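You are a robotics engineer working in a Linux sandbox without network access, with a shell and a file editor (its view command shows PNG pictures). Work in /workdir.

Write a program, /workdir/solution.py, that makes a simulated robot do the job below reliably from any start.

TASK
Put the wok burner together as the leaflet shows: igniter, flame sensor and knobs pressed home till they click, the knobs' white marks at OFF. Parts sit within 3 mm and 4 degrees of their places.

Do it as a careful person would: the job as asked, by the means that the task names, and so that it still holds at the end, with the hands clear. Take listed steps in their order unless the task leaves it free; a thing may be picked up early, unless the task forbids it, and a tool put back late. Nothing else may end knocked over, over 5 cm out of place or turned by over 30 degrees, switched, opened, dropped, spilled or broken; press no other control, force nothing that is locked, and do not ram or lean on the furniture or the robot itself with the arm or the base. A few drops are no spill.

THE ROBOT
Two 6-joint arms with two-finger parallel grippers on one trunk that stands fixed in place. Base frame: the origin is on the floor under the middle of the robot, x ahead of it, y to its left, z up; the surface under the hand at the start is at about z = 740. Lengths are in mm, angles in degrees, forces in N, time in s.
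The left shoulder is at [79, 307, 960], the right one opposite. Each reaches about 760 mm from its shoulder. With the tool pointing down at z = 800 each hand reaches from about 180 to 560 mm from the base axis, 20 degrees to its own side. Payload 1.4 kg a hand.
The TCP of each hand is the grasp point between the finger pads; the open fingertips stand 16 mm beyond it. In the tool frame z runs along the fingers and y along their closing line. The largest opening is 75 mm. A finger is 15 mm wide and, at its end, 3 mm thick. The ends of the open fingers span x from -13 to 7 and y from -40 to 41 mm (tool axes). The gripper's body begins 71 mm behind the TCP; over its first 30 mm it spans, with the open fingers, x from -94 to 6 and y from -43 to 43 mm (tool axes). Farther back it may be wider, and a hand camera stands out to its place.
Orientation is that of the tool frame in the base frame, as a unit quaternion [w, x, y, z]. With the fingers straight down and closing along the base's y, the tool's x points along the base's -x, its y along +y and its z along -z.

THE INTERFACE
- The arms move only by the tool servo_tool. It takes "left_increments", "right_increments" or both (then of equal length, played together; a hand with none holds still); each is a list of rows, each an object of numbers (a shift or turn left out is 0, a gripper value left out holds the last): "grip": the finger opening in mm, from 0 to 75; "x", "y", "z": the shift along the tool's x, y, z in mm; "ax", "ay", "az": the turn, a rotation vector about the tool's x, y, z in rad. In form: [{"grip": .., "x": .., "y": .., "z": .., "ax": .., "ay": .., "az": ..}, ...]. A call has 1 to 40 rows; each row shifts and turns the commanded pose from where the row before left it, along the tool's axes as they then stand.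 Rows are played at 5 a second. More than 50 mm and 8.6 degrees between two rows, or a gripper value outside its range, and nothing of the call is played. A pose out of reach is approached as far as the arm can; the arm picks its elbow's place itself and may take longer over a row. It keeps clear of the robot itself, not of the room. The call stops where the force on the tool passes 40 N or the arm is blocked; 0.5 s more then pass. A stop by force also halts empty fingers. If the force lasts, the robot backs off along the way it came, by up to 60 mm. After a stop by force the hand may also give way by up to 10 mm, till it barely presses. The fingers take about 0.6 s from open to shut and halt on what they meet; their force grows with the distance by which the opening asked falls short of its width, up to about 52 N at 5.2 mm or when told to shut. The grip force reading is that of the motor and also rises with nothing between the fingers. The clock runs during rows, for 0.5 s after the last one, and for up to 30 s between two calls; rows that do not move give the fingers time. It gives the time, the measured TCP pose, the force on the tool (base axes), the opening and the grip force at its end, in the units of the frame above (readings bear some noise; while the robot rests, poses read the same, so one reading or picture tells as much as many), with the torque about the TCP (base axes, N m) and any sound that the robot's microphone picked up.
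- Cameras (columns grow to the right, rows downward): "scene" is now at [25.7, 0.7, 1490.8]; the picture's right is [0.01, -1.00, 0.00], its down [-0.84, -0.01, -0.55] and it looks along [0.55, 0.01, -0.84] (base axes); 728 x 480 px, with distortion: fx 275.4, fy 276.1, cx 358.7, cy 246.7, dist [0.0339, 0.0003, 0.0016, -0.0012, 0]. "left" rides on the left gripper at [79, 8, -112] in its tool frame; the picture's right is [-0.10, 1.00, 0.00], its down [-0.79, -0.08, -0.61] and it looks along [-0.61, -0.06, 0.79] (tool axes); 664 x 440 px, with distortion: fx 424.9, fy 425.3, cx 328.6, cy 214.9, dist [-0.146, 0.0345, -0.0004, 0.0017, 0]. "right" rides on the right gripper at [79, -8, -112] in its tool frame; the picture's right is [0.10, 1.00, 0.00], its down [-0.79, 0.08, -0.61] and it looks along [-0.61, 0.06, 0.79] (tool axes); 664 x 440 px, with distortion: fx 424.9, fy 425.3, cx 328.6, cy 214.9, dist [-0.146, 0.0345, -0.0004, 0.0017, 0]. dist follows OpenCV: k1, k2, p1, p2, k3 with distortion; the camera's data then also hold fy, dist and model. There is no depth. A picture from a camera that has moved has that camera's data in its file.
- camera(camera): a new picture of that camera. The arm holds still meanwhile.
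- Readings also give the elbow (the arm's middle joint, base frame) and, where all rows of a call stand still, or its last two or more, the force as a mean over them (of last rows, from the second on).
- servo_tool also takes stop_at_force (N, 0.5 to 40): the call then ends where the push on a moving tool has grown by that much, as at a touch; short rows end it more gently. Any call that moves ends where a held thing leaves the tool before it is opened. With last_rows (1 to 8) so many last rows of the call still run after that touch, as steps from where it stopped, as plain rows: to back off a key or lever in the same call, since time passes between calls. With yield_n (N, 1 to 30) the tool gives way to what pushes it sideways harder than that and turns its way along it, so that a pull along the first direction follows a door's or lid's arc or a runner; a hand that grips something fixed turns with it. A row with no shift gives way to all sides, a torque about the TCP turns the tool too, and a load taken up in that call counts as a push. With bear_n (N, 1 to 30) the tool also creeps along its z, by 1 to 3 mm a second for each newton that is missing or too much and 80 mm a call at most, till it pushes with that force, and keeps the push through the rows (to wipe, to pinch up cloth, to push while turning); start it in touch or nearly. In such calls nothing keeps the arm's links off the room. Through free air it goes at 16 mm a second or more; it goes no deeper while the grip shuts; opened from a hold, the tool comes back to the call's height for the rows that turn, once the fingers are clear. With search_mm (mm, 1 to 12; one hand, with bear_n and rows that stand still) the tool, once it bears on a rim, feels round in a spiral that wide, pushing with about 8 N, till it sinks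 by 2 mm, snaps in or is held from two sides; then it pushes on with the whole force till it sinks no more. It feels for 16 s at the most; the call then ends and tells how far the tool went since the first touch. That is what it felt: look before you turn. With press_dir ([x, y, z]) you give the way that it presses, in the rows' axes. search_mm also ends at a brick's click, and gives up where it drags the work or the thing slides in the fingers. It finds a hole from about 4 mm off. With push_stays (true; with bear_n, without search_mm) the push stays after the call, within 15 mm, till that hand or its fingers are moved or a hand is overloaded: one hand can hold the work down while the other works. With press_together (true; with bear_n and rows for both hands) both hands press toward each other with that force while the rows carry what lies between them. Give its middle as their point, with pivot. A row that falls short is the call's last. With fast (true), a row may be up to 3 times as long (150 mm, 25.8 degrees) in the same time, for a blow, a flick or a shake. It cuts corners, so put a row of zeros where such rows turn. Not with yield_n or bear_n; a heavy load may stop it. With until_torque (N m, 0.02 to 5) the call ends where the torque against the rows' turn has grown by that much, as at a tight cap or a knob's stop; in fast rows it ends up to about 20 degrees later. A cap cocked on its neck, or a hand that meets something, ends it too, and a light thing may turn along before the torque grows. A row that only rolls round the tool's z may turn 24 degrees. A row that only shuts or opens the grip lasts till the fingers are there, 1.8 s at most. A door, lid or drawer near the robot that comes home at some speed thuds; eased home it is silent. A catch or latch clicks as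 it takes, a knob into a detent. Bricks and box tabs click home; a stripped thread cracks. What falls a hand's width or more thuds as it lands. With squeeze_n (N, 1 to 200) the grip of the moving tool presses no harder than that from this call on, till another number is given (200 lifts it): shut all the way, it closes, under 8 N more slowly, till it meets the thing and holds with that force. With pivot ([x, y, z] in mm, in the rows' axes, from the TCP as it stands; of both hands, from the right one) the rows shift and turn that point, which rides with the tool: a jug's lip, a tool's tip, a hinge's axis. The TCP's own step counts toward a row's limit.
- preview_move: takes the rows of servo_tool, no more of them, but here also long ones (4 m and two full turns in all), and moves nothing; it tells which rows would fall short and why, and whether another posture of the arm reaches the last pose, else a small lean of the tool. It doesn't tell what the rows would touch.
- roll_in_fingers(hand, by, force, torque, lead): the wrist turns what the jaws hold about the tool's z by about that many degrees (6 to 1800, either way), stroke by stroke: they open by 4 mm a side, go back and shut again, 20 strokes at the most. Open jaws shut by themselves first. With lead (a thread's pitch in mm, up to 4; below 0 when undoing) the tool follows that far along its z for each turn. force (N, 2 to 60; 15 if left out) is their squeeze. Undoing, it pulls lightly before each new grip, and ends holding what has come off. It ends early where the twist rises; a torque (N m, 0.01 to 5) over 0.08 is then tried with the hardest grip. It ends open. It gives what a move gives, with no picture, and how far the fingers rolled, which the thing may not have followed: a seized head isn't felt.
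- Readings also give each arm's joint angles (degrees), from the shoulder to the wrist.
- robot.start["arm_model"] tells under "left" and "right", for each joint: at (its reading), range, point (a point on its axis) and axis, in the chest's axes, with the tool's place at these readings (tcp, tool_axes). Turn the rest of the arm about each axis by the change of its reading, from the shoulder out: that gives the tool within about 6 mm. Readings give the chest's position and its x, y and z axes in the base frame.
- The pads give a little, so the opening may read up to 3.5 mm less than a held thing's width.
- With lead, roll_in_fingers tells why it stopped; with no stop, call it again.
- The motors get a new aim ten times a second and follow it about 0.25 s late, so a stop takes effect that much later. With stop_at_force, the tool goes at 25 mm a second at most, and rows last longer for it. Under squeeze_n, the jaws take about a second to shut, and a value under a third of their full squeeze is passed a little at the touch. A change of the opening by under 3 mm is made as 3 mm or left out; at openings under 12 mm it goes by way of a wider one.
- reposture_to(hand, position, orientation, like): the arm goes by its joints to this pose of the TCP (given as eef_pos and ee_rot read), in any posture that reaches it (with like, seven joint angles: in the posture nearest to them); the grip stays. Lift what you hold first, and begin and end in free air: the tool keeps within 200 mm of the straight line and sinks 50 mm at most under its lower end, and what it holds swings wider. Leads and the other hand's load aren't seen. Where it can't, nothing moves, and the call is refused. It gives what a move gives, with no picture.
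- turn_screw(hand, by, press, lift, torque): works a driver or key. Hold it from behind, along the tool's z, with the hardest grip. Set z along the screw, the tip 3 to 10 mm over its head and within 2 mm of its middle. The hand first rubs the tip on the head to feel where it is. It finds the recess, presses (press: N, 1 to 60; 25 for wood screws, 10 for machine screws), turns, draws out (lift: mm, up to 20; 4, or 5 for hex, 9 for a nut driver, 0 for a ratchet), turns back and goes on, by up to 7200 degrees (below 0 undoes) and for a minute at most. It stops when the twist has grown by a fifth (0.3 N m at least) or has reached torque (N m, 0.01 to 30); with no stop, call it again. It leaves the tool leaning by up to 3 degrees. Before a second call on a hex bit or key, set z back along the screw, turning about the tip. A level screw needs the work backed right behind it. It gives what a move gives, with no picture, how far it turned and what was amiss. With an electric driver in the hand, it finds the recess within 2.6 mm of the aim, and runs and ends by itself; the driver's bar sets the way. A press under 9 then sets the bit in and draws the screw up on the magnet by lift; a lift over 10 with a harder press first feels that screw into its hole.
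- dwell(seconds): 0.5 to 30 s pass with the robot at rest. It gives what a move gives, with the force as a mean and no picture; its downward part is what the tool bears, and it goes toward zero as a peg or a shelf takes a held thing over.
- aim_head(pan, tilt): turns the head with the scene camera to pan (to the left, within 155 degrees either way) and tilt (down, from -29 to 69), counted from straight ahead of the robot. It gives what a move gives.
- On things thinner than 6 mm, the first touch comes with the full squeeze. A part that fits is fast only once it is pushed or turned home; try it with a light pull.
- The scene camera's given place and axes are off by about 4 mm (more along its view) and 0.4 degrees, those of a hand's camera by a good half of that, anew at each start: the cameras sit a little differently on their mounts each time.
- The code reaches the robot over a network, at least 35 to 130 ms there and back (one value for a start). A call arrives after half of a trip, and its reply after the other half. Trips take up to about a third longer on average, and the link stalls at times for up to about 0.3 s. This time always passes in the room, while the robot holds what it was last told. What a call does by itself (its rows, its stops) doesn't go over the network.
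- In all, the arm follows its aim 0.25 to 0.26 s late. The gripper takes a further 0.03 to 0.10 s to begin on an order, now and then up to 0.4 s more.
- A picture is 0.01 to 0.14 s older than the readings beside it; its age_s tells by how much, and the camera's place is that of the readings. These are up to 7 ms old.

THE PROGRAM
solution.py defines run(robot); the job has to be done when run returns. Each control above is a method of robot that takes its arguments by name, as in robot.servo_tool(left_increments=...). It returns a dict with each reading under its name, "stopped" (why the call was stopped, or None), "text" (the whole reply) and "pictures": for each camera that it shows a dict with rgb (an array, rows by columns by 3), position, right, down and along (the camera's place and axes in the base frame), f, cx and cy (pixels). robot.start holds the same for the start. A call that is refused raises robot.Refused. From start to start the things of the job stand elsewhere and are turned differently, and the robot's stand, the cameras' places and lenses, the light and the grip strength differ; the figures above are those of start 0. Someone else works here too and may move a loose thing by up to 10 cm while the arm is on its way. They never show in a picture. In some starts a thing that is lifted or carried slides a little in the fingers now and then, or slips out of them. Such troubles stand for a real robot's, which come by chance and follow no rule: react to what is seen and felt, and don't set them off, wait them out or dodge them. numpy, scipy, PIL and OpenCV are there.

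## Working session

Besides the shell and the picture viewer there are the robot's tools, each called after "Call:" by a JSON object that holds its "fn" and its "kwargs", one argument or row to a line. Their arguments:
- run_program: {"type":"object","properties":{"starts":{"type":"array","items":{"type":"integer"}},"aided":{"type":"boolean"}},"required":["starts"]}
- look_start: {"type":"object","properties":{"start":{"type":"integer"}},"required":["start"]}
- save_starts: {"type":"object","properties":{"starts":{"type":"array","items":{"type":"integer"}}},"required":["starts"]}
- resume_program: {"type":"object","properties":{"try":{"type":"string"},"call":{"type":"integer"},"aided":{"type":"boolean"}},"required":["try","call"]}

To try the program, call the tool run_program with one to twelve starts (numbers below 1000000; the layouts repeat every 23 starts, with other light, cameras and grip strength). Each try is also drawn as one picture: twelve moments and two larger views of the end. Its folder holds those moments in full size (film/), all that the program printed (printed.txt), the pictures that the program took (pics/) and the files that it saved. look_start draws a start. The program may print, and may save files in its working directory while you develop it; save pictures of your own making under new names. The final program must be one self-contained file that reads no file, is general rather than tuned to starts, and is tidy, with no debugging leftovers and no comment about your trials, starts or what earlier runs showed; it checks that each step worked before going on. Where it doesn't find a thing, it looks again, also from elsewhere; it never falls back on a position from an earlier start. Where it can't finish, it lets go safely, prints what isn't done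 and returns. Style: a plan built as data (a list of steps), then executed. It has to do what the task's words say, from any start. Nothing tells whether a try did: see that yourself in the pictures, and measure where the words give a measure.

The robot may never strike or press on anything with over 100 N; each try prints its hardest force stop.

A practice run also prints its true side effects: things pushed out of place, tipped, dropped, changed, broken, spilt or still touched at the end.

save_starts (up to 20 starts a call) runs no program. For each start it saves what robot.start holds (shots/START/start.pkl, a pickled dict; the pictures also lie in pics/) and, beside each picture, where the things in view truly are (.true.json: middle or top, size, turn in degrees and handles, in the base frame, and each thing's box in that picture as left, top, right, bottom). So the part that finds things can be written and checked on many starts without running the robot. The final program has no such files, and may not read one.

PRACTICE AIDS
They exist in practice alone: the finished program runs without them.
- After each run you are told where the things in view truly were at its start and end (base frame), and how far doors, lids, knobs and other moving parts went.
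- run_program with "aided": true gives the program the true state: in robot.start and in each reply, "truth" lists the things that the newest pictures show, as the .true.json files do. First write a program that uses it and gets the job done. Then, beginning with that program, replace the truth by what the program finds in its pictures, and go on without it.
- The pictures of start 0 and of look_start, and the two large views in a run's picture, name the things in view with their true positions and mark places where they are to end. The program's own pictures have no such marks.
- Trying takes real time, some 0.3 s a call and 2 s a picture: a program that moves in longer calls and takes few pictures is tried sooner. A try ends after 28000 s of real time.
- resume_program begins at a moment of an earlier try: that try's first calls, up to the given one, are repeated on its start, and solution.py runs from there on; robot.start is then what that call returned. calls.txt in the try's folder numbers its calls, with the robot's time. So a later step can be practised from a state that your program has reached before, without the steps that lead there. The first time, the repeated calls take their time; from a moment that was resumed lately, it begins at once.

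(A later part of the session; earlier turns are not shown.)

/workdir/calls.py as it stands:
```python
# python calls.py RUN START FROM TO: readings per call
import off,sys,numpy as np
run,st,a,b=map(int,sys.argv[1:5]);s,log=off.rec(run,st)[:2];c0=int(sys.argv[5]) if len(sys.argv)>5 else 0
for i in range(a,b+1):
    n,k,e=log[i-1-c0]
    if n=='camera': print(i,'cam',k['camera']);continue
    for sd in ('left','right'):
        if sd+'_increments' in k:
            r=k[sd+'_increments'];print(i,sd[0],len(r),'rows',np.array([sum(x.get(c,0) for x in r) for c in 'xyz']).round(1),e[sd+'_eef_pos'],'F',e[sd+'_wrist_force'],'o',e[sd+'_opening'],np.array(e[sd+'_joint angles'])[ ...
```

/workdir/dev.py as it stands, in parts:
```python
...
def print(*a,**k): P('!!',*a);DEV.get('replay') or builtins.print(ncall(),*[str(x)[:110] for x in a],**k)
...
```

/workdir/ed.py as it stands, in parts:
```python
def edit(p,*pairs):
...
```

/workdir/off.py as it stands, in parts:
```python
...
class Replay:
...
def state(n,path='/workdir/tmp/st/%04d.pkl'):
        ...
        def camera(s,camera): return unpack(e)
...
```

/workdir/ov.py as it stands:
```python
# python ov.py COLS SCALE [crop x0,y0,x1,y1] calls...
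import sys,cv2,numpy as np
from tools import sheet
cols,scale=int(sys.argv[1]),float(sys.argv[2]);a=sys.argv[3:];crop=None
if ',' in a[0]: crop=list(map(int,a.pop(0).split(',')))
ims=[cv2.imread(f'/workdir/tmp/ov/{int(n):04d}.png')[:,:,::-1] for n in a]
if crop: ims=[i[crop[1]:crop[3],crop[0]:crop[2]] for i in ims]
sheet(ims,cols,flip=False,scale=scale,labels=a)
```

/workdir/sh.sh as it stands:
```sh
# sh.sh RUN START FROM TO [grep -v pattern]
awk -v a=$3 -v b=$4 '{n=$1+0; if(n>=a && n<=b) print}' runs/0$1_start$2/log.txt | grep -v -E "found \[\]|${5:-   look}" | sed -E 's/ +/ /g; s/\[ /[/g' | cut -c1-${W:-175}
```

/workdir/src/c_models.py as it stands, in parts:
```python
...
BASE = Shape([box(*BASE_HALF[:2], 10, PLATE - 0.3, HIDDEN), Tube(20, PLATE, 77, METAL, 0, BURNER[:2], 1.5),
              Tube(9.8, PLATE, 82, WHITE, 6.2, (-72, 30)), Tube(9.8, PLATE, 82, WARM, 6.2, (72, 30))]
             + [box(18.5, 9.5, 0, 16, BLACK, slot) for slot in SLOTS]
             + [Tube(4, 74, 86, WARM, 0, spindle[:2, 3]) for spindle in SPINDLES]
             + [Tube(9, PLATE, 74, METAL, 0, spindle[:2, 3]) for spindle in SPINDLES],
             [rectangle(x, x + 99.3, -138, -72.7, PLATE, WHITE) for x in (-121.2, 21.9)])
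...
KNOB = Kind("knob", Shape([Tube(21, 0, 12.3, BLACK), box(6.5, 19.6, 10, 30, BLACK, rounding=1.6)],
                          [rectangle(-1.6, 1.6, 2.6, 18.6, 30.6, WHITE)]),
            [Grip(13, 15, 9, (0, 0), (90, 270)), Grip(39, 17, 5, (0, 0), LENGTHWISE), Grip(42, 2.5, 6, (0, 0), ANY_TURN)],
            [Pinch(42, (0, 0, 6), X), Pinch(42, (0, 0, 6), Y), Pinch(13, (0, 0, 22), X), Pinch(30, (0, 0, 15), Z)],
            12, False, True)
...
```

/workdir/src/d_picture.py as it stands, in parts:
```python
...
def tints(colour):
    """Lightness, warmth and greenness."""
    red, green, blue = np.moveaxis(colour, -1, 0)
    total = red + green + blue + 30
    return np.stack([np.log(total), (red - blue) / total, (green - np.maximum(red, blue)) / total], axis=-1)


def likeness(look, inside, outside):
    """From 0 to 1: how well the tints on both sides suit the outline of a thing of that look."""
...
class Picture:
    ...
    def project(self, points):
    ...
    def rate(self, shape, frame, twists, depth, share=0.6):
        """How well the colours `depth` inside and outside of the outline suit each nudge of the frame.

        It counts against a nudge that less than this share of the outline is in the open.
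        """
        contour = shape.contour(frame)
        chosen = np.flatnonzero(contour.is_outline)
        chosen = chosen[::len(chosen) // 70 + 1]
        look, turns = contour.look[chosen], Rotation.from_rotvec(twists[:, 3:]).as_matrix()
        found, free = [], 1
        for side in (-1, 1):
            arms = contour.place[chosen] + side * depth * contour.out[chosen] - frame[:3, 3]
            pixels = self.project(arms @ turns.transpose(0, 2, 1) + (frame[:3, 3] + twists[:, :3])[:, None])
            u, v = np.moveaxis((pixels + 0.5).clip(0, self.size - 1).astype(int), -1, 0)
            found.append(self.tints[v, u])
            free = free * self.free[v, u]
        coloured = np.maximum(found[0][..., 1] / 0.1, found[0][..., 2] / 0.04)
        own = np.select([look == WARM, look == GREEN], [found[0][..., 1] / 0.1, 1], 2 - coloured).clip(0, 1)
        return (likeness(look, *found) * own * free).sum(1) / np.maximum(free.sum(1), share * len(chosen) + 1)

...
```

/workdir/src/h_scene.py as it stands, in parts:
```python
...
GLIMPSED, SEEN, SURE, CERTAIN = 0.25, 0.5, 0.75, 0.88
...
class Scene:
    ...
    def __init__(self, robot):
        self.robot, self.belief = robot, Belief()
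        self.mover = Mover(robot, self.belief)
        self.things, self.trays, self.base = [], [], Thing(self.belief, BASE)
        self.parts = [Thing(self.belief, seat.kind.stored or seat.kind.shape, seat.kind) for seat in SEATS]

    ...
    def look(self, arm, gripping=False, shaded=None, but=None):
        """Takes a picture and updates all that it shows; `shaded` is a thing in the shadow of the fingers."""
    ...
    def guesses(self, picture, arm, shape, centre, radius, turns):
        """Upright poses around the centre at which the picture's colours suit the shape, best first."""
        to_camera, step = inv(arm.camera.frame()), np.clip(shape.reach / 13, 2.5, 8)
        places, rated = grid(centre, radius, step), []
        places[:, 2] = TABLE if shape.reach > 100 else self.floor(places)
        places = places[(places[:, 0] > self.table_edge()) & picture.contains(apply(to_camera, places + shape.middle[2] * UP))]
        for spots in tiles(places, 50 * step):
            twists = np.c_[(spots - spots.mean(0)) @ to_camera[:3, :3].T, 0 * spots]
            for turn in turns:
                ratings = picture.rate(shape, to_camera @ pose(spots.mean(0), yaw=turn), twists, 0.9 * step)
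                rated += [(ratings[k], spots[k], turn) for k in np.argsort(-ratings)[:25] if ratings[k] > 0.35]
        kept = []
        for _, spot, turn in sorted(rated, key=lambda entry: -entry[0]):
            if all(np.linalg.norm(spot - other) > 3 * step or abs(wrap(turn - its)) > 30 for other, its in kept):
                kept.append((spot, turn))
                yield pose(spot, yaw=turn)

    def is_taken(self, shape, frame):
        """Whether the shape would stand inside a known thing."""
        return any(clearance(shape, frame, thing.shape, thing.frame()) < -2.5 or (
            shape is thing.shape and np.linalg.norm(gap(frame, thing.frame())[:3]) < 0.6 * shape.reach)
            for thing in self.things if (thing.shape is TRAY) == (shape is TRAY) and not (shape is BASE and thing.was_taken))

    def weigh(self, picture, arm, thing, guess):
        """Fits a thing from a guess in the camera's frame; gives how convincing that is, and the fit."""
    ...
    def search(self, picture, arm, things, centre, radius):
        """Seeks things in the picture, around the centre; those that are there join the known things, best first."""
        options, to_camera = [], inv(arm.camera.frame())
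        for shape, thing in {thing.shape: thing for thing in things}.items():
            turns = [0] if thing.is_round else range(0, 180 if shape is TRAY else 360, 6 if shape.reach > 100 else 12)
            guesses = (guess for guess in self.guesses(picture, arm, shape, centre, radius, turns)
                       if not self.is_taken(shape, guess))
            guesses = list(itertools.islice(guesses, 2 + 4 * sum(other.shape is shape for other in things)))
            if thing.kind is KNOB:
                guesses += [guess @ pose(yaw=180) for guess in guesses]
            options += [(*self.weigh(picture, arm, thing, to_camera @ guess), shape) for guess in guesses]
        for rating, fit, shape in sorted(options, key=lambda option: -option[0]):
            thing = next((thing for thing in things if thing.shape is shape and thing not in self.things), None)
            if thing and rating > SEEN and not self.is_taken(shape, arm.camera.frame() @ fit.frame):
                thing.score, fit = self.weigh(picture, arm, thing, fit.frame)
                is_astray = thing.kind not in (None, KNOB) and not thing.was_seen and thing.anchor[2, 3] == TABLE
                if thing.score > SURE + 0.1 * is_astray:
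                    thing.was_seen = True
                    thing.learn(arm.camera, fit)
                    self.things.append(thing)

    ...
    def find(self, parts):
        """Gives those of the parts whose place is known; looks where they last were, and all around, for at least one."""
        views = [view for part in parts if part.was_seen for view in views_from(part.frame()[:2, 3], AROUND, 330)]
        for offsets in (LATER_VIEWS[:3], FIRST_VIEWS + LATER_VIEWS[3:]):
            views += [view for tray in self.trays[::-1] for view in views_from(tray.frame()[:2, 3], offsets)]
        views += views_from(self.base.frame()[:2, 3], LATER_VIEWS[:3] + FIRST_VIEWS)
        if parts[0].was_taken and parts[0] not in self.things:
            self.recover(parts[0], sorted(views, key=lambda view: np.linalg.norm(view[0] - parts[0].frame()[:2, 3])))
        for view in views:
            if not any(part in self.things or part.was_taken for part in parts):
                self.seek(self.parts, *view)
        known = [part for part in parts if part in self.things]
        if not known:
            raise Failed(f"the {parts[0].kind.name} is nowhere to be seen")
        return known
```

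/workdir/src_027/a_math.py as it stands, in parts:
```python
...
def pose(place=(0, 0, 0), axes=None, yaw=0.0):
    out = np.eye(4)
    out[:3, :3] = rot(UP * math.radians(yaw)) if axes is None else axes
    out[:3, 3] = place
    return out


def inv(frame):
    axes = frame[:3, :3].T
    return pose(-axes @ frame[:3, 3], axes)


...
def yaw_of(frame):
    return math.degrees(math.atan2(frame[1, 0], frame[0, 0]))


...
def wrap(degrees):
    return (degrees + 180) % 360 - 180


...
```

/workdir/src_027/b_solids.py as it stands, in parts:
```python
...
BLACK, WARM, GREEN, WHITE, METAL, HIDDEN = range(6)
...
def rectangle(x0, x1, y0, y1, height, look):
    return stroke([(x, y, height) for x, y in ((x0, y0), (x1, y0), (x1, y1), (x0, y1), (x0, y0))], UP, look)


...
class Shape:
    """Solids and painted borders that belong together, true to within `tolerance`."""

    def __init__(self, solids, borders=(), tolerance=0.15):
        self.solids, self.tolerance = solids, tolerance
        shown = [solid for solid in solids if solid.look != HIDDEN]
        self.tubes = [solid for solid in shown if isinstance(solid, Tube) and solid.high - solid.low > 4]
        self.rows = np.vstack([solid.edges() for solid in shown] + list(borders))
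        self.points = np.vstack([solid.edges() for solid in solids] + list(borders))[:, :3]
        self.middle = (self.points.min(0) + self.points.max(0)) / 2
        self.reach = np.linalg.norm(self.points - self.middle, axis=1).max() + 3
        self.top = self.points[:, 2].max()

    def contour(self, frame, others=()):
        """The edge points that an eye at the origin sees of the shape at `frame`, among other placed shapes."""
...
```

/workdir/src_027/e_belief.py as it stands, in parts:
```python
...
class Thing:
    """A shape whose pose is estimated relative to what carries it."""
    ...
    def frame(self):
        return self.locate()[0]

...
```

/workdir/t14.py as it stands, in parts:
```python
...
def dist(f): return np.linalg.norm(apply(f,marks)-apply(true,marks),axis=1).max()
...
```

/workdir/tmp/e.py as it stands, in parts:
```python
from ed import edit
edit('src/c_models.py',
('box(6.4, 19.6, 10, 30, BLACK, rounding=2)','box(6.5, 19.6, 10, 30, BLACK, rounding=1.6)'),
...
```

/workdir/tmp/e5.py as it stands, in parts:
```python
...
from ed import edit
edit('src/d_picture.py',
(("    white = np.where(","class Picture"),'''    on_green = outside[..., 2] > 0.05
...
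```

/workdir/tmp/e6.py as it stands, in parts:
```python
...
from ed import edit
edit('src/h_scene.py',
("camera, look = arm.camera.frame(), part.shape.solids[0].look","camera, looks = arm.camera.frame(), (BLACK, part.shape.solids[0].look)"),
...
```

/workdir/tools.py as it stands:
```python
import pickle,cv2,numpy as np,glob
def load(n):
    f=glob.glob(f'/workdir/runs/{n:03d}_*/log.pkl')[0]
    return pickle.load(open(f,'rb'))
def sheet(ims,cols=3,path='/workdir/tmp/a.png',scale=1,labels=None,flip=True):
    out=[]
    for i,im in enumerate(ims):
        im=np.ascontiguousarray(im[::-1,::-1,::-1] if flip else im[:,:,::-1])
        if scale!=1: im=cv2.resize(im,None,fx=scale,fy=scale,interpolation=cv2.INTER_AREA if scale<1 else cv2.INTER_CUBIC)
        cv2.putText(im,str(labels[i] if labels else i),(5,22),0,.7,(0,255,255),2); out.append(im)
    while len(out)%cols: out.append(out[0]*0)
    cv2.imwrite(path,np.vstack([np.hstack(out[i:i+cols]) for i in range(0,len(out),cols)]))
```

View /workdir/tmp/a.png

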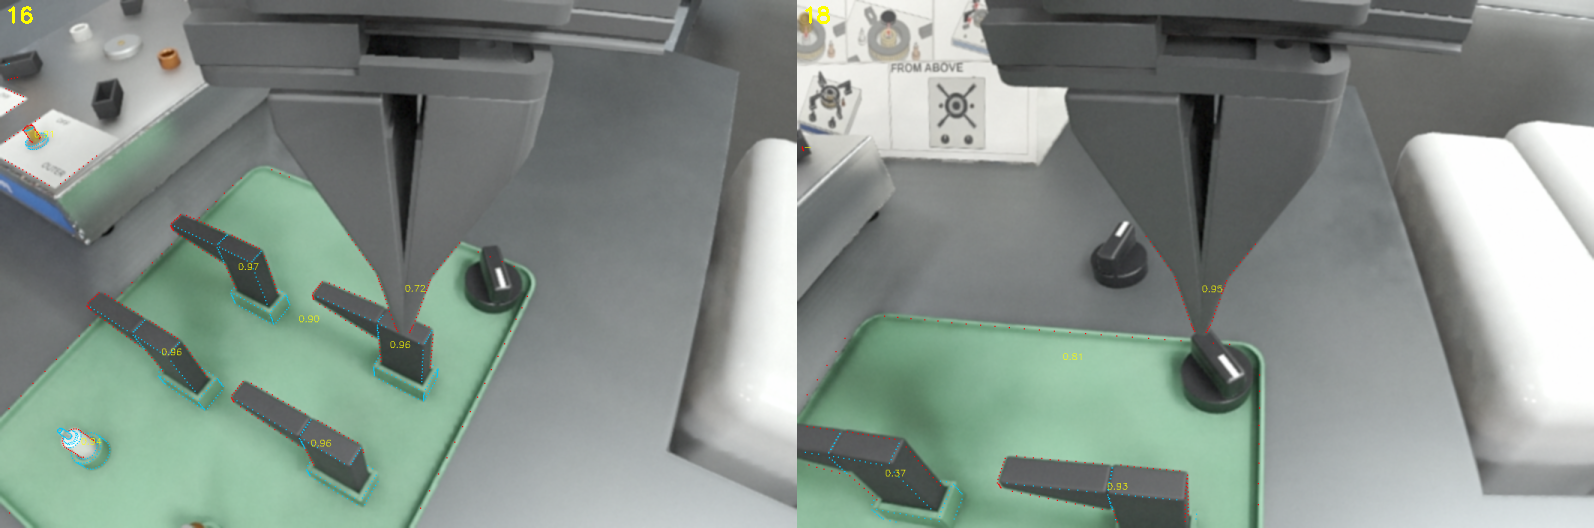

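```bash
cd /workdir && cat > t20.py <<'E'
from off import *
sc,arm,gr=state(int(sys.argv[1]))
pic=sc.look(arm)
ks=[p for p in sc.parts if p.kind is KNOB and p not in sc.things]
print(len(ks))
th=ks[0];to_camera=inv(arm.camera.frame())
gs=list(itertools.islice(sc.guesses(pic,arm,th.shape,np.array([611.,-324]),145,range(0,360,12)),12))
for g in gs+[g@pose(yaw=180) for g in gs]:
    r,fit=sc.weigh(pic,arm,th,to_camera@g)
    f=arm.camera.frame()@fit.frame
    print(g[:3,3].round(),round(yaw_of(g)),sc.is_taken(th.shape,g),'->',f[:3,3].round(),round(yaw_of(f)),'r %.2f sc %.2f n %d'%(r,fit.score,fit.count),sc.is_taken(th.shape,f))
E
python t20.py 18
```

```text
2
[ 708. -254.  740.] -96 False -> [ 711. -252.  737.] -103 r 0.97 sc 0.96 n 72 False
[ 708. -254.  740.] -132 False -> [ 712. -252.  737.] -130 r 0.91 sc 0.87 n 73 False
[ 711. -254.  740.] 96 False -> [ 711. -252.  738.] 99 r 0.69 sc 0.64 n 91 False
[ 711. -254.  740.] 48 False -> [ 712. -252.  737.] 39 r 0.73 sc 0.68 n 81 False
[ 706. -254.  740.] 180 False -> [ 711. -252.  738.] -167 r 0.70 sc 0.56 n 76 False
[ 706. -254.  740.] 12 False -> [ 712. -252.  737.] 35 r 0.73 sc 0.66 n 82 False
[ 614. -326.  744.] 120 False -> [ 611. -328.  744.] 125 r 0.73 sc 0.85 n 83 False
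[ 711. -254.  740.] 132 False -> [ 712. -252.  736.] 172 r 0.69 sc 0.60 n 80 False
[ 714. -252.  740.] 168 False -> [ 711. -252.  738.] -168 r 0.72 sc 0.59 n 81 False
[ 704. -252.  740.] 48 False -> [ 712. -252.  737.] 38 r 0.73 sc 0.68 n 82 False
[ 701. -252.  740.] -120 False -> [ 712. -252.  737.] -130 r 0.91 sc 0.86 n 72 False
[ 698. -256.  740.] -168 False -> [ 711. -252.  738.] -167 r 0.71 sc 0.58 n 81 False
[ 708. -254.  740.] 84 False -> [ 712. -252.  737.] 83 r 0.77 sc 0.72 n 82 False
[ 708. -254.  740.] 48 False -> [ 712. -252.  737.] 39 r 0.73 sc 0.68 n 81 False
[ 711. -254.  740.] -84 False -> [ 712. -252.  737.] -102 r 0.97 sc 0.96 n 71 False
[ 711. -254.  740.] -132 False -> [ 712. -252.  737.] -130 r 0.91 sc 0.87 n 73 False
[ 706. -254.  740.] 0 False -> [ 712. -252.  736.] 26 r 0.64 sc 0.59 n 83 False
[ 706. -254.  740.] -168 False -> [ 711. -252.  738.] -165 r 0.72 sc 0.58 n 81 False
[ 614. -326.  744.] -60 False -> [ 612. -328.  743.] -55 r 0.56 sc 0.67 n 70 False
[ 711. -254.  740.] -48 False -> [ 711. -252.  739.] -13 r 0.55 sc 0.48 n 87 False
[ 714. -252.  740.] -12 False -> [ 712. -252.  737.] 17 r 0.63 sc 0.56 n 92 False
[ 704. -252.  740.] -132 False -> [ 712. -252.  737.] -132 r 0.89 sc 0.85 n 71 False
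[ 701. -252.  740.] 60 False -> [ 711. -252.  738.] 43 r 0.73 sc 0.68 n 80 False
[ 698. -256.  740.] 12 False -> [ 712. -252.  737.] 33 r 0.70 sc 0.65 n 82 False
```

```bash
cd /workdir && cat >> t20.py <<'E'
g=pose((614,-326,744),yaw=120)
r,fit=sc.weigh(pic,arm,th,to_camera@g)
c=th.shape.contour(fit.frame);ch=np.flatnonzero(c.is_outline)
im=cv2.resize((255*(pic.rgb/255.)**.7).astype(np.uint8),None,fx=8,fy=8,interpolation=cv2.INTER_CUBIC)
for k in ch:
    a,b=[pic.project(c.place[k]+s*1.8*c.out[k]) for s in (-1,1)]
    ta,tb=[pic.tints[int(p[1]+.5),int(p[0]+.5)] for p in (a,b)]
    l=likeness(c.look[k:k+1],ta[None],tb[None])[0];own=np.clip(2-max(ta[1]/.1,ta[2]/.04),0,1)
    p=pic.project(c.place[k])
    cv2.circle(im,tuple(((p+.5)*8).astype(int)),4,(int(255*(1-l)),int(255*l),int(255*(1-own))),-1)
p=(pic.project(fit.frame[:3,3])*8).astype(int)
cv2.imwrite('tmp/a.png',im[p[1]-350:p[1]+350,p[0]-350:p[0]+350][::-1,::-1,::-1])
E
python t20.py 18 >/dev/null
```

```text
(no output)
```

View /workdir/tmp/a.png

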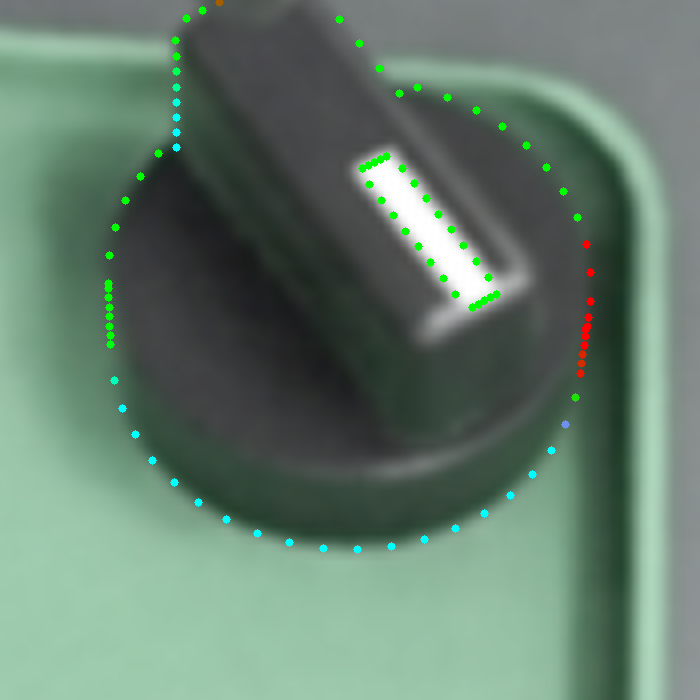

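```bash
cd /workdir && cat > t21.py <<'E'
import glob,re,ast,math
for d in sorted(glob.glob('runs/02[5-9]_*')+glob.glob('runs/03*')):
    try: L=[l for l in open(d+'/log.txt') if 'found [' in l]
    except: continue
    F=[(int(l.split()[0]),ast.literal_eval(l[l.index('['):])) for l in L]
    out=[]
    for i,(n,fs) in enumerate(F):
        for k,p,s in fs:
            if s<0.88 and k not in('tray','base'):
                nxt=[(k2,s2) for n2,f2 in F[i+1:i+4] for k2,p2,s2 in f2 if math.dist(p,p2)<30]
                out.append('%d:%s%s %.2f->%s'%(n,k,[int(x) for x in p],s,nxt[:1]))
    if out: print(d[5:],' | '.join(out[:6]))
E
python t21.py
```

```text
025_start46 14:knoob[601, -435, 744] 0.83->[('knoob', 0.92)]
025_start50 560:knoob[616, -217, 744] 0.84->[('knoob', 0.79)] | 562:knoob[617, -216, 744] 0.79->[]
025_start51 14:knoob[635, -302, 744] 0.85->[('knoob', 0.88)] | 697:knoob[632, -304, 744] 0.85->[('knoob', 0.84)] | 699:knoob[632, -302, 744] 0.84->[]
025_start55 16:knoob[628, -150, 744] 0.77->[('knoob', 0.83)] | 18:knoob[628, -150, 744] 0.83->[]
025_start60 14:panrt[546, -207, 744] 0.79->[('panrt', 0.98)] | 14:knoob[612, -249, 744] 0.77->[('knoob', 0.81)] | 18:knoob[612, -249, 744] 0.81->[]
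025_start68 14:panrt[534, -200, 744] 0.78->[('panrt', 0.97)] | 16:knoob[620, -221, 744] 0.84->[]
027_start70 12:panrt[427, -384, 744] 0.83->[('panrt', 0.98)] | 14:knoob[572, -278, 744] 0.76->[]
027_start72 14:knoob[615, -353, 744] 0.85->[('knoob', 0.86)] | 16:knoob[696, -226, 740] 0.87->[] | 16:knoob[616, -352, 744] 0.86->[]
027_start75 14:knoob[616, -254, 744] 0.75->[('knoob', 0.8)] | 16:knoob[615, -254, 744] 0.80->[]
027_start77 14:knoob[570, -304, 744] 0.82->[('knoob', 0.81)] | 16:knoob[570, -301, 744] 0.81->[]
027_start79 14:panrt[530, -338, 744] 0.86->[('panrt', 0.96)] | 14:knoob[605, -234, 744] 0.84->[('knoob', 0.89)]
027_start80 14:knoob[625, -222, 740] 0.75->[('knoob', 0.97)] | 16:knoob[558, -168, 744] 0.84->[]
027_start81 16:knoob[626, -206, 744] 0.76->[('knoob', 0.84)] | 18:knoob[625, -206, 744] 0.84->[]
027_start82 12:panrt[416, -266, 744] 0.86->[('panrt', 0.98)] | 16:knoob[589, -370, 744] 0.86->[('knoob', 0.84)] | 18:knoob[584, -225, 744] 0.85->[] | 18:knoob[589, -369, 744] 0.84->[]
027_start84 497:knoob[623, -375, 744] 0.81->[('knoob', 0.79)] | 499:knoob[622, -375, 744] 0.79->[]
031_start100 14:knoob[570, -297, 744] 0.81->[('knoob', 0.78)] | 16:knoob[571, -295, 744] 0.78->[] | 86:igner[347, -155, 744] 0.86->[('igner', 0.92)] | 657:knoob[532, -249, 744] 0.84->[('knoob', 0.83)] | 659:knoob[533, -249, 744] 0.83->[]
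031_start85 16:knoob[611, -191, 744] 0.81->[('knoob', 0.87)] | 18:knoob[610, -191, 744] 0.87->[]
031_start86 16:knoob[611, -324, 744] 0.84->[] | 87:igner[377, -153, 744] 0.76->[('igner', 0.93)] | 585:knoob[610, -328, 744] 0.86->[] | 603:knoob[608, -326, 744] 0.82->[] | 654:knoob[609, -328, 744] 0.86->[] | 672:knoob[607, -326, 744] 0.83->[]
031_start87 12:igner[396, -134, 744] 0.87->[('igner', 0.88)] | 16:panrt[547, -275, 744] 0.87->[('panrt', 0.97)] | 16:knoob[623, -265, 744] 0.87->[('knoob', 0.86)] | 20:innap[732, -114, 740] 0.86->[] | 20:knoob[622, -265, 744] 0.86->[]
031_start88 14:knoob[620, -189, 744] 0.82->[('knoob', 0.89)] | 836:knoob[697, -176, 740] 0.87->[('knoob', 0.91)]
031_start90 14:knoob[620, -246, 744] 0.82->[] | 25:innwn[634, 478, 744] 0.87->[('innwn', 0.95)] | 623:knoob[618, -267, 744] 0.83->[('knoob', 0.78)] | 625:knoob[618, -266, 744] 0.78->[]
031_start93 12:panrt[425, -384, 744] 0.86->[('panrt', 0.98)] | 12:panrt[421, -263, 744] 0.79->[('panrt', 0.97)] | 440:knoob[569, -273, 744] 0.85->[('knoob', 0.84)] | 442:knoob[570, -273, 744] 0.84->[]
031_start96 427:knoob[615, -217, 744] 0.84->[('knoob', 0.79)] | 429:knoob[616, -216, 744] 0.79->[]
```

```bash
cd /workdir && bash sh.sh 31 87 12 30; python rp.py 31 87 19 23 | tail -4; python ov.py 2 0.6 20 22; cat src/h_fallen.py
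```

```text
 12 33 found [('igner', [396.0, -134.0, 744.0], 0.87), ('flaor', [401.0, -236.0, 744.0], 0.96), ('panrt', [473.0, -277.0, 744.0], 0.95)]
 14 45 found [('igner', [396.0, -136.0, 744.0], 0.88), ('panrt', [467.0, -157.0, 744.0], 0.97), ('panrt', [542.0, -154.0, 744.0], 0.9)]
 16 55 found [('panrt', [547.0, -275.0, 744.0], 0.87), ('knoob', [623.0, -265.0, 744.0], 0.87)]
 18 67 found [('panrt', [546.0, -274.0, 744.0], 0.97)]
 20 74 found [('innap', [732.0, -114.0, 740.0], 0.86), ('knoob', [622.0, -265.0, 744.0], 0.86)]
 25 96 found [('outwn', [443.0, 344.0, 744.0], 0.99)]
 27 106 found [('burdy', [601.0, 359.0, 744.0], 0.96), ('outng', [512.0, 475.0, 744.0], 0.95)]
 29 116 found [('innwn', [619.0, 497.0, 744.0], 0.96)]
 30 127 SLIDE [603.7 104.9 740. ] tilt 0.2 yaw -90.9 to [445.3 107.8 740. ] tilt 0.0 yaw -90.0
 20   74    look r f0.96 tray0.91 base0.81 panrt0.87 panrt0.96
 20   74    found [('innap', [732.0, -114.0, 740.0], 0.86), ('knoob', [622.0, -265.0, 744.0], 0.86)]
 22   81    look r f0.24 tray0.94 base0.84 flaor0.83 panrt0.97 panrt0.92 igner0.93 panrt0.82 panrt0.96 knoob0.87
 22   81    found []
# ---------------------------------------------------------------- making out a part that has fallen

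# A picture with the camera's pose, and the other shapes in the camera's frame.
View = namedtuple("View", "picture camera others")
# A pose with a rating from 0 to 1; of two that rate alike, the one that explains more edges has more merit.
Finding = namedtuple("Finding", "rating frame merit", defaults=(0.0, None, 0.0))


class Relief:
    """The heights of the table and the things on it, in cells of 2 mm: drawn a little narrow, and without overhangs."""

    def __init__(self, things):
        heights = np.full((1000, 600), TABLE, np.float32)
        solids = [apply(thing.frame(), solid.edges()[:, :3]) for thing in things for solid in thing.shape.solids
                  if solid is not SUPPORT_ARM]
        for points in sorted(solids, key=lambda points: points[:, 2].max()):
            cv2.fillConvexPoly(heights, cv2.convexHull(self.cells(points)), points[:, 2].max())
        self.heights = cv2.erode(heights, np.ones((5, 5), np.uint8))

    @staticmethod
    def cells(points):
        return ((points[..., :2] + (0, 1000)) / 2).clip(0, (599, 999)).astype(np.int32)

    def drop(self, points):
        """How far a set of points, or each of several sets, sinks till it rests."""
        column, line = np.moveaxis(self.cells(points), -1, 0)
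        return (points[..., 2] - self.heights[line, column]).min(-1)


def grid(centre, radius, step):
    return np.mgrid[-radius:radius:step, -radius:radius:step, 0:1].reshape(3, -1).T + (*centre[:2], 0)


def tiles(places, size):
    """The places, in groups that lie close together."""
    labels = (places[:, :2] - places[:, :2].min(0, initial=1e6)) // size @ [100, 1]
    return [places[labels == label] for label in np.unique(labels)]


def attitudes(kind, step):
    """The ways in which a part may lie, `step` degrees apart. A plain tube is the same either way up."""
    tilts = range(0, 91 if len(kind.shape.solids) == 1 else 181, step)
    angles = [(turn, tilt, spin) for tilt in tilts for turn in (ANY_TURN if tilt % 180 or not kind.is_round else [0])
              for spin in (range(0, 360, step) if tilt % 180 and not kind.is_round else [0])]
    return Rotation.from_euler("ZYZ", angles, degrees=True).as_matrix()


def best_nudge(views, shape, frame, twists, depth):
    """The nudge of the frame at which the shape suits the colours of all views best."""
    ratings = np.mean([picture.rate(shape, inv(camera) @ frame, twists @ turned(camera), depth)
                       for picture, camera, _ in views], axis=0)
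    return Finding(ratings.max(), nudged(frame, twists[ratings.argmax()]))


def resting_poses(views, kind, relief, centre, radius, turn_step):
    """For each attitude, the place around the centre at which the part would rest and suit the views best."""
    shape, step, rated = kind.shape, np.clip(kind.shape.reach / 8, 3, 6), []
    for spots, axes in itertools.product(tiles(grid(centre, radius, step), 120), attitudes(kind, turn_step)):
        places = spots - axes @ shape.middle
        places[:, 2] -= relief.drop(places[:, None] + shape.points[::2] @ axes.T)
        middle = places.mean(0)
        rated.append(best_nudge(views, shape, pose(middle, axes), np.c_[places - middle, 0 * places], 0.7 * step))
    return rated


def polished(views, shape, frame):
    """The best of ever smaller random nudges."""
    draws, best = np.random.default_rng(0).normal(size=(4, 400, 6)) * sigmas(4, 10), Finding(frame=frame)
    for scale, twists in zip((1, 0.7, 0.5, 0.3), draws):
        twists = carried(scale * twists.T, -best.frame[:3, :3] @ shape.middle).T
        best = best_nudge(views, shape, best.frame, np.vstack([np.zeros(6), twists]), 1 + 3 * scale)
    return best


def distinct(findings, shape, way, count, least=0.3):
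    """The poses of so many of the best findings, each at least that far from the better ones."""
    kept, marks = [], [shape.middle, (0, 0, 0), (0, 0, shape.top)]
    for rating, frame, _ in sorted(findings, key=lambda finding: -finding.rating):
        if rating > least and len(kept) < count and all(
                np.linalg.norm(apply(frame, marks) - apply(other, marks), axis=1).max() > way for other in kept):
            kept.append(frame)
    return kept


def settle(views, shape, relief, guess):
    """Fits the shape's edges to all views from a guess. It counts against a pose that it does not rest on anything."""
    belief = Belief()
    trial, eye, ratings, evidence = Thing(belief, shape), Thing(belief, None), [], 1.0
    for _ in range(2):
        trial.put(belief, guess, np.zeros(6))
        trial.loosen(sigmas(3, 8), shape.middle)
        for picture, camera, others in views:
            eye.put(belief, camera, sigmas(0.7, 0.1))
            trial.learn(eye, trial.fit(picture, eye, others))
        guess = trial.frame()
    for picture, camera, others in views:
        eye.put(belief, camera, sigmas(0.7, 0.1))
        fit = trial.fit(picture, eye, others)
        ratings += [fit.score, picture.rate(shape, fit.frame, np.zeros((1, 6)), 2, 0.25)[0]]
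        evidence += fit.evidence
    rating = np.mean(ratings) - 0.04 * np.clip(abs(relief.drop(apply(guess, shape.points))) - 1.5, 0, 5)
    return Finding(rating, guess, rating + 0.3 * math.log(evidence))


def tipped_poses(shape, frame, relief):
    """Where a part that was let go at this pose may have come to lean."""
    frames = [frame @ pose((way, 0, 0), rot([0, tilt, 0])) for tilt in (-0.4, -0.2, 0) for way in range(-40, 30, 8)]
    return [shifted(frame, -relief.drop(apply(frame, shape.points)) * UP) for frame in frames]


def make_out(views, kind, relief, spot, hints):
    """How the part lies near the spot."""
    shape = kind.shape
    guesses = distinct(resting_poses(views, kind, relief, spot, 0.75 * shape.reach + 8, 30), shape, 10, 60)
    guesses = distinct([polished(views, shape, guess) for guess in guesses], shape, 6, 10)
    if kind is KNOB:
        guesses += [guess @ pose(yaw=180) for guess in guesses[:3]]
    return max((settle(views, shape, relief, guess) for guess in guesses + hints), key=lambda found: found.merit,
               default=Finding())
```

View /workdir/tmp/a.png

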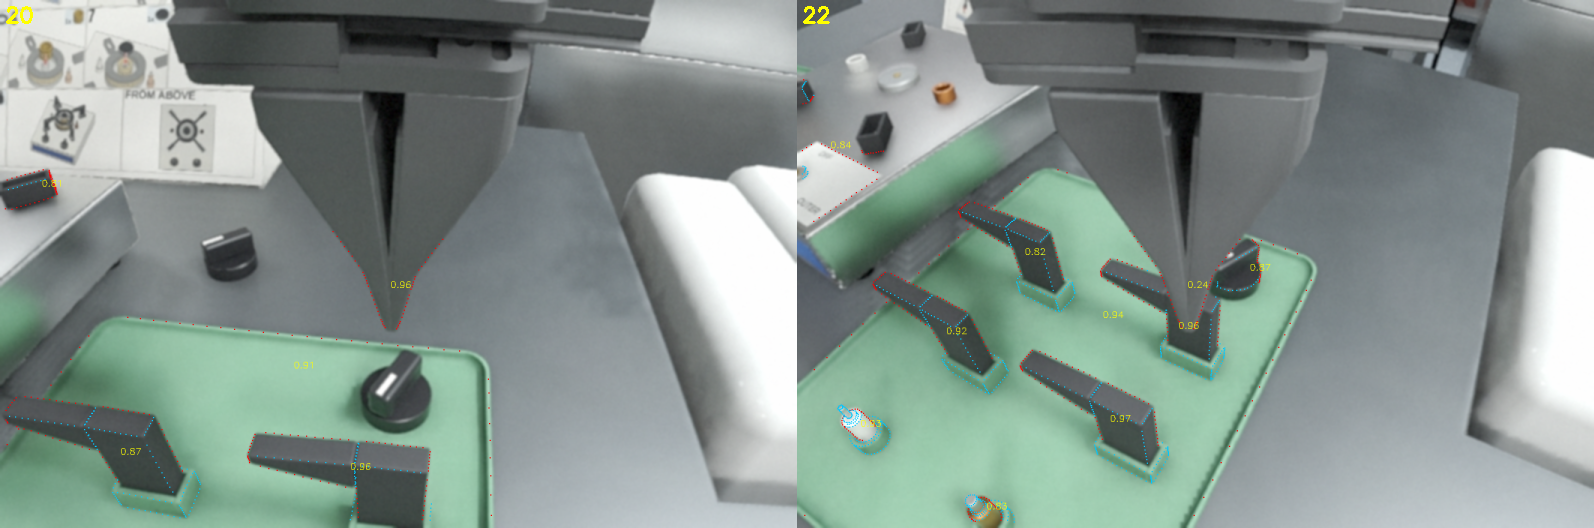

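```bash
cd /workdir && cat ed.py; W=220 bash sh.sh 31 93 535 580 XXX; python calls.py 31 93 536 556
```

```text
def edit(p,*pairs):
    p='/workdir/'+p;s=open(p).read()
    for a,b in pairs:
        if isinstance(a,tuple):
            i=s.index(a[0]);j=s.index(a[1],i) if a[1] else len(s);s=s[:i]+b+s[j:]
        else:
            assert s.count(a)==1,(p,a,s.count(a));s=s.replace(a,b)
    open(p,'w').write(s)
535 945 drag (array([350., 82., 835.]), array([-24.9, 8.1, 18.5])) (array([347., -73., 822.]), array([-24.5, -4.1, 9.3])) [([388.0, 6.0, 783.0], -92.0, 0)]
536 947 drag (array([351., 82., 836.]), array([-27.7, 6. , 13.6])) (array([348., -73., 823.]), array([-26.7, -2.9, 9.6])) [([389.0, 6.0, 783.0], -92.0, 0)]
538 951 drag (array([344., 80., 835.]), array([-2.6, -1.6, 1.9])) (array([342., -73., 821.]), array([-1.7, 0.6, 2.2])) [([389.0, 6.0, 783.0], -92.0, 0)]
545 958 look l f0.74 base0.75 igner0.44 panrt0.94 panrt0.51 panrt0.55 outwn0.87 innap0.39 outng0.72 burdy0.74 knoob0.79 knoob0.70
550 963 look r f0.87 tray0.79 base0.78 flaor0.84 panrt0.66 panrt0.85 panrt0.90 panrt0.77 outwn0.91 outng0.80 burdy0.83 knoob0.78 knoob0.86
550 963 !! Trying to put the base back: a move was stopped in row 5 (left hand): the force on the tool passed its limit at 40 N (the readings are from after the stop); the commanded pose is now the measured one.
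554 976 SLIDE [387.7 15.9 740.1] tilt 0.2 yaw -90.5 to [605.1 16.1 739.4] tilt 0.4 yaw -90.4
557 982 look l f0.78 base0.76 igner0.55 panrt0.96 panrt0.96 panrt0.54 panrt0.41 outwn0.88 innap0.68 burdy0.90 knoob0.75 knoob0.83
558 985 steer err [0.6 -1.5 0.1 -0.2 -0.1 -0.5] lag [-5.5 -2.8 -0.2]
559 985 look l f0.90 base0.85 igner0.73 panrt0.94 panrt0.87 panrt0.78 innap0.83 outng0.75 knoob0.77 knoob0.76
563 990 steer err [-0.7 -0.1 0.5 -0.1 0.1 0. ] lag [-8.2 -1.7 -0.1]
567 997 look r f0.80 tray0.81 base0.78 flaor0.83 panrt0.30 panrt0.45 panrt0.89 panrt0.88 outwn0.83 innap0.41 outng0.57 burdy0.76 knoob0.83 knoob0.85
568 1000 steer err [-0.5 -0.1 2.6 0.2 -0.2 -0. ] lag [-5.8 0.8 0.4]
569 1000 look r f0.82 base0.81 flaor0.75 panrt0.89 panrt0.92 innap0.87 outng0.73 knoob0.75 knoob0.97
574 1006 steer err [0.4 -0.5 1. 0.1 -0.2 -0.1] lag [-6.8 -0. -0.7]
576 1009 drag (array([349., 82., 836.]), array([-23.4, 5.1, 12. ])) (array([347., -73., 821.]), array([-26. , -4.4, 8.8])) [([389.0, 6.0, 783.0], -92.0, 0)]
577 1011 drag (array([350., 82., 836.]), array([-27.5, 6.8, 13.8])) (array([348., -73., 822.]), array([-28.9, -4.8, 6.8])) [([389.0, 5.0, 783.0], -92.0, 0)]
578 1013 drag (array([352., 82., 836.]), array([-27.6, 5.1, 12.6])) (array([349., -73., 822.]), array([-30.6, -2.4, 4.7])) [([389.0, 5.0, 783.0], -92.0, 0)]
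579 1015 drag (array([379., 79., 839.]), array([-16.6, 2.3, -2.6])) (array([376., -75., 823.]), array([-18.7, -1.1, -3.9])) [([417.0, 3.0, 783.0], -93.0, 0)]
580 1018 drag (array([406., 79., 839.]), array([-20. , 1.9, -5.6])) (array([403., -76., 822.]), array([-17.1, 0.4, -4. ])) [([444.0, 2.0, 783.0], -92.0, 0)]
536 l 8 rows [-21.2  11.7   3.7] [350.7, 82.4, 835.6] F [-27.7, 6.0, 13.6] o 19.4 [ 32.   8. 142. -12.  77. -10.]  
536 r 8 rows [-22.1 -11.7   3.5] [348.1, -72.7, 822.7] F [-26.7, -2.9, 9.6] o 19.8 [ 34.  12. 138.  -9.  81.  -3.]  
537 l 8 rows [-21.6  11.5   3.8] [343.7, 79.7, 834.8] F [-2.2, -1.6, -0.3] o 19.4 [ 33.   8. 141. -11.  76.  -9.] stopped in row 5 (left hand): the force on the tool passed its limit at 40 N (the readings are from after the stop); the commanded pose is now the measured one 
537 r 8 rows [-22.1 -12.    3.5] [341.8, -73.1, 821.3] F [-2.9, 1.5, 1.1] o 19.8 [ 35.  12. 138.  -7.  80.  -3.] stopped in row 5 (left hand): the force on the tool passed its limit at 40 N (the readings are from after the stop); the commanded pose is now the measured one 
538 l 10 rows [0. 0. 0.] [344.1, 79.9, 834.8] F [-2.6, -1.6, 1.9] o 19.4 [ 33.   8. 142. -11.  77.  -9.]  
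538 r 10 rows [0. 0. 0.] [342.2, -73.3, 821.3] F [-1.7, 0.6, 2.2] o 19.8 [ 35.  12. 138.  -7.  80.  -3.]  
539 l 1 rows [0 0 0] [346.6, 79.9, 836.1] F [-1.0, -0.2, 1.7] o 35.3 [ 33.   8. 141. -12.  77. -10.]  
540 r 1 rows [0 0 0] [347.2, -71.4, 823.9] F [0.3, 0.0, 0.0] o 34.6 [ 34.  12. 138.  -9.  80.  -3.]  
541 l 1 rows [-2.4  2.3  0.1] [352.5, 79.8, 836.8] F [0.2, -0.3, -0.6] o 35.3 [ 33.   8. 141. -13.  78. -10.]  
542 l 1 rows [0 0 0] [352.5, 79.9, 836.8] F [0.3, -0.1, 0.2] o 35.3 [ 33.   8. 141. -13.  78. -10.]  
543 l 5 rows [ -3.2   4.  -17.9] [347.1, 89.2, 849.5] F [-0.3, -2.7, -3.0] o 35.7 [ 32.   4. 143. -11.  77. -10.]  
544 l 5 rows [  0.   0. -40.] [333.2, 113.3, 879.0] F [2.5, -1.0, -0.5] o 35.3 [ 29.  -7. 145.  -2.  77. -12.]  
545 cam left
546 r 1 rows [-5.6 -2.3  0.9] [353.4, -70.7, 826.3] F [2.2, 0.6, 1.0] o 34.6 [ 34.  12. 137. -10.  81.  -3.]  
547 r 1 rows [0 0 0] [353.4, -70.8, 826.3] F [-0.6, -0.5, 0.8] o 34.6 [ 34.  12. 137. -10.  81.  -3.]  
548 r 6 rows [ -5.5  -3.2 -18.9] [351.6, -77.9, 841.6] F [-0.1, 0.0, -0.1] o 34.6 [ 34.   8. 139.  -8.  81.  -3.]  
549 r 5 rows [  0.   0. -40.] [333.9, -98.2, 873.0] F [0.6, 1.5, 0.2] o 34.6 [ 32.  -3. 141.   0.  80.  -4.]  
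550 cam right
551 l 21 rows [  91.1  193.8 -216.9] [300.9, 389.9, 1001.2] F [-0.6, 0.2, -0.6] o 35.3 [-31. -15. 115.  63.  60. -61.]  
552 l 1 rows [0 0 0] [300.7, 390.6, 1001.7] F [0.0, -0.2, -0.3] o 0.0 [-32. -15. 115.  63.  60. -62.]  
553 r 21 rows [  89.9 -182.7 -220.3] [281.5, -371.2, 992.4] F [1.3, 0.8, -0.5] o 34.6 [-30. -18. 118.  65.  61. -55.]  
554 r 1 rows [0 0 0] [281.2, -370.9, 993.0] F [0.3, 0.5, -0.2] o 0.0 [-30. -18. 118.  65.  61. -54.]  
555 l 1 rows [0 0 0] [300.5, 390.3, 1001.8] F [-0.1, 0.3, -0.8] o 35.0 [-32. -15. 115.  64.  60. -62.]  
556 l 21 rows [ -84.2 -210.9  200.2] [321.0, 113.8, 879.8] F [2.4, -1.5, -0.3] o 35.0 [ 32. -12. 151.  -7.  80. -10.]  
```

```bash
cd /workdir && cat > t22.py <<'E'
import glob,re,numpy as np
for d in sorted(glob.glob('runs/02[57]_*')+glob.glob('runs/03*')):
    try: L=open(d+'/log.txt').read().split('\n')
    except: continue
    segs=[]
    for l in L:
        if 'SLIDE' in l: segs.append([])
        if '  drag (' in l and segs:
            a=[np.array([float(x) for x in m.split(',')]) for m in re.findall(r'array\(\[([^\]]*)\]\)',l)]
            segs[-1].append((a[0],a[1],a[3]))
    o=[]
    for s in segs:
        if not s: continue
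        k=next((i for i in range(1,len(s)) if abs(s[i][0][0]-s[0][0][0])>10),None)
        m=max(max(np.linalg.norm(x[1]),np.linalg.norm(x[2])) for x in s)
        o.append('x%d k=%s max%d %s'%(s[0][0][0],k,m,(s[(k or len(s))-1][1]+s[(k or len(s))-1][2]).round().astype(int)[[0,2]]))
    print(d[5:],' | '.join(o))
E
python t22.py
```

```text
025_start46 x554 k=1 max15 [24  0] | x388 k=3 max34 [-52  18]
025_start50 x533 k=1 max17 [25  1] | x362 k=3 max29 [-53  19]
025_start51 x576 k=1 max15 [22  0] | x391 k=3 max28 [-47  11]
025_start55 x563 k=1 max16 [23  0] | x405 k=3 max31 [-50  18]
025_start60 x572 k=1 max16 [29  0] | x403 k=3 max29 [-51  10]
025_start68 x558 k=1 max15 [22 -1] | x367 k=3 max28 [-51  16]
027_start70 x543 k=1 max16 [25 -1] | x346 k=3 max28 [-54  16]
027_start72 x558 k=1 max15 [27  0] | x393 k=3 max29 [-49  16]
027_start75 x555 k=1 max16 [18  0] | x384 k=2 max27 [-45  18]
027_start76 x568 k=1 max14 [25  0] | x391 k=3 max28 [-53  11]
027_start77 x541 k=1 max17 [18  0] | x347 k=3 max27 [-48  11]
027_start79 x579 k=1 max16 [28 -1] | x394 k=3 max27 [-50  14]
027_start80 x538 k=1 max17 [30  0] | x347 k=None max32 [-5  3] | x346 k=3 max29 [-52  15]
027_start81 x544 k=1 max14 [24  0] | x388 k=3 max29 [-52  21]
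027_start82 x530 k=1 max17 [24  0] | x352 k=3 max32 [-59  18]
027_start84 x577 k=1 max20 [30 -1] | x397 k=3 max29 [-48  18]
030_start72 
031_start100 x546 k=1 max18 [33  0] | x344 k=3 max34 [-57  15]
031_start85 x542 k=1 max18 [22 -1] | x396 k=3 max27 [-51  10]
031_start86 x590 k=1 max16 [19  0] | x386 k=3 max31 [-57  20]
031_start87 x533 k=1 max16 [20  0] | x395 k=2 max29 [-51  10]
031_start88 x564 k=1 max19 [30 -1] | x389 k=2 max26 [-41  15]
031_start90 x578 k=1 max18 [30  0] | x380 k=3 max28 [-52  12]
031_start93 x539 k=1 max14 [27 -1] | x348 k=None max32 [-4  4] | x349 k=3 max31 [-58  17]
031_start96 x532 k=1 max14 [23  1] | x366 k=3 max32 [-56  21]
```

```bash
cd /workdir && rm -rf src_031 && cp -r src src_031 && cat > e1.py <<'E'
from ed import edit
edit('src/b_solids.py',
('''    """Solids and painted borders that belong together, true to within `tolerance`."""

    def __init__(self, solids, borders=(), tolerance=0.15):
        self.solids, self.tolerance = solids, tolerance
''','''    """Solids and painted borders that belong together, true to within `tolerance`. Glossy walls mirror the tray."""

    def __init__(self, solids, borders=(), tolerance=0.15, is_glossy=False):
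        self.solids, self.tolerance, self.is_glossy = solids, tolerance, is_glossy
'''))
edit('src/c_models.py',('[rectangle(-1.6, 1.6, 2.6, 18.6, 30.6, WHITE)]),','[rectangle(-1.6, 1.6, 2.6, 18.6, 30.6, WHITE)], is_glossy=True),'))
edit('src/d_picture.py',
('''        return (likeness(look, *found) * own * free)''','''        if shape.is_glossy:
            own = np.maximum(own, 2 * own.mean(1, keepdims=True) - 0.5).clip(0, 1)
        return (likeness(look, *found) * own * free)'''))
edit('src/h_scene.py',
('''            if all(np.linalg.norm(spot - other) > 3 * step or abs(wrap(turn - its)) > 30 for other, its in kept):
''','''            turns_there = [its for other, its in kept if np.linalg.norm(spot - other) <= 3 * step]
            if len(turns_there) < 4 and all(abs(wrap(turn - its)) > 30 for its in turns_there):
'''),
('''            if thing and rating > SEEN and not self.is_taken(shape, arm.camera.frame() @ fit.frame):
''','''            frame = arm.camera.frame() @ fit.frame
            if thing and rating > SEEN and np.abs(frame[:2, 3] - centre[:2]).max() < radius - 5 and not self.is_taken(shape, frame):
'''),
('''                if thing.score > SURE + 0.1 * is_astray:''','''                if thing.score > self.least_score + 0.1 * is_astray:'''),
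('''        self.things, self.trays, self.base = [], [], Thing(self.belief, BASE)
''','''        self.things, self.trays, self.base, self.least_score = [], [], Thing(self.belief, BASE), SURE
'''),
('''        known = [part for part in parts if part in self.things]
''','''        known = [part for part in parts if part in self.things]
        self.least_score = SURE if known else max(self.least_score - 0.05, 0.6)
'''))
E
python e1.py && python t20.py 18 2>&1 | tail -3; python rp.py 31 86 14 19 >/dev/null; sed -i 's/sc,arm,gr=state(int(sys.argv\[1\]))/sc,arm,gr=state(int(sys.argv[1]));sc.least_score=SURE/' t20.py; python t20.py 18 | head -10; ls t*.py; cat t13.py | head -40
```

```text
    o=U(io.BytesIO(zlib.decompress(open(path%n,'rb').read()))).load()
                                   ~~~~^^^^^^^^^^^^^
FileNotFoundError: [Errno 2] No such file or directory: '/workdir/tmp/st/0018.pkl'
2
[ 708. -254.  740.] -96 False -> [ 711. -252.  737.] -103 r 0.97 sc 0.96 n 72 False
[ 708. -254.  740.] -132 False -> [ 712. -252.  737.] -130 r 0.91 sc 0.87 n 73 False
[ 614. -326.  744.] 120 False -> [ 611. -328.  744.] 125 r 0.86 sc 0.85 n 83 False
[ 711. -254.  740.] 96 False -> [ 711. -252.  738.] 99 r 0.69 sc 0.64 n 91 False
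[ 711. -254.  740.] 48 False -> [ 712. -252.  737.] 39 r 0.73 sc 0.68 n 81 False
[ 614. -326.  744.] -36 False -> [ 611. -328.  744.] -41 r 0.59 sc 0.52 n 81 False
[ 614. -326.  744.] -72 False -> [ 612. -328.  743.] -59 r 0.68 sc 0.63 n 69 False
[ 611. -329.  744.] 156 False -> [ 609. -328.  747.] 157 r 0.60 sc 0.50 n 96 False
[ 621. -332.  744.] 108 False -> [ 619. -331.  744.] 111 r 0.54 sc 0.41 n 76 False
t1.py
t10.py
t11.py
t12.py
t13.py
t14.py
t15.py
t16.py
t2.py
t20.py
t21.py
t22.py
t3.py
t4.py
t5.py
t6.py
t7.py
t8.py
t9.py
tools.py
tr.py
from off import *
import zlib,io
def loadp(p):
    G=globals()
    class U(pickle.Unpickler):
        def persistent_load(s,p):
            if p[0]=='robot': return None
            return G[p[0]] if len(p)==1 else G[p[0]][p[1]] if isinstance(p[1],int) else getattr(G[p[0]],p[1])
    return U(io.BytesIO(zlib.decompress(open(p,'rb').read()))).load()
def show(views,shape,frames,crop=150):
    ims=[]
    for f in frames:
      for pic,cam,oth in views:
        s=2;im=cv2.resize((255*(pic.rgb/255.)**.6).astype(np.uint8),None,fx=s,fy=s,interpolation=cv2.INTER_CUBIC)
        m=cv2.resize(pic.free,None,fx=s,fy=s,interpolation=0)==0;im[m,2]=np.minimum(im[m,2].astype(int)+25,255)
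        c=pic.visible(shape,inv(cam)@f,oth)
        for p,o in zip(pic.project(c.place),c.is_outline):
            u,v=((p+.5)*s-.5).round().astype(int); im[v:v+2,u:u+2]=(255,0,0) if o else (0,200,255)
        u,v=(pic.project(apply(inv(cam)@frames[0],shape.middle))*s).astype(int);im=np.pad(im,((crop,crop),(crop,crop),(0,0)))[v:v+2*crop,u:u+2*crop]
        ims.append(im[::-1,::-1].copy())
    sheet(ims,len(views),flip=False,scale=1)
if __name__=='__main__':
    sc,part,spot,views=loadp('runs/029_start70/views.pkl');rel=Relief(sc.things);sh=part.shape
    b=sc.base.frame()[:3,3]-(388,5,740);print(b)
    for sg in (1,-1):
        f=pose((0,0,0),rot(UP*math.radians(149))@rot([0,sg*math.radians(15),0]));P=apply(f,sh.points);f[:3,3]=np.array([391,41,849])+b*[1,1,0]-apply(f,sh.middle)
        r=settle(views,sh,rel,f);print(sg,r.rating,r.merit,tilt_of(r.frame),yaw_of(r.frame),apply(r.frame,sh.middle),rel.drop(apply(r.frame,sh.points)),spot)
        for pic,cam,oth in views: print('  ',pic.rate(sh,inv(cam)@r.frame,np.zeros((1,6)),2),pic.fit(sh,inv(cam)@r.frame,np.diag(sigmas(.7,.5)**2),oth,inv(cam)@r.frame,2)[3:])
        if sg==1: f1=r.frame
    show(views,sh,[r.frame,f1],230)
```

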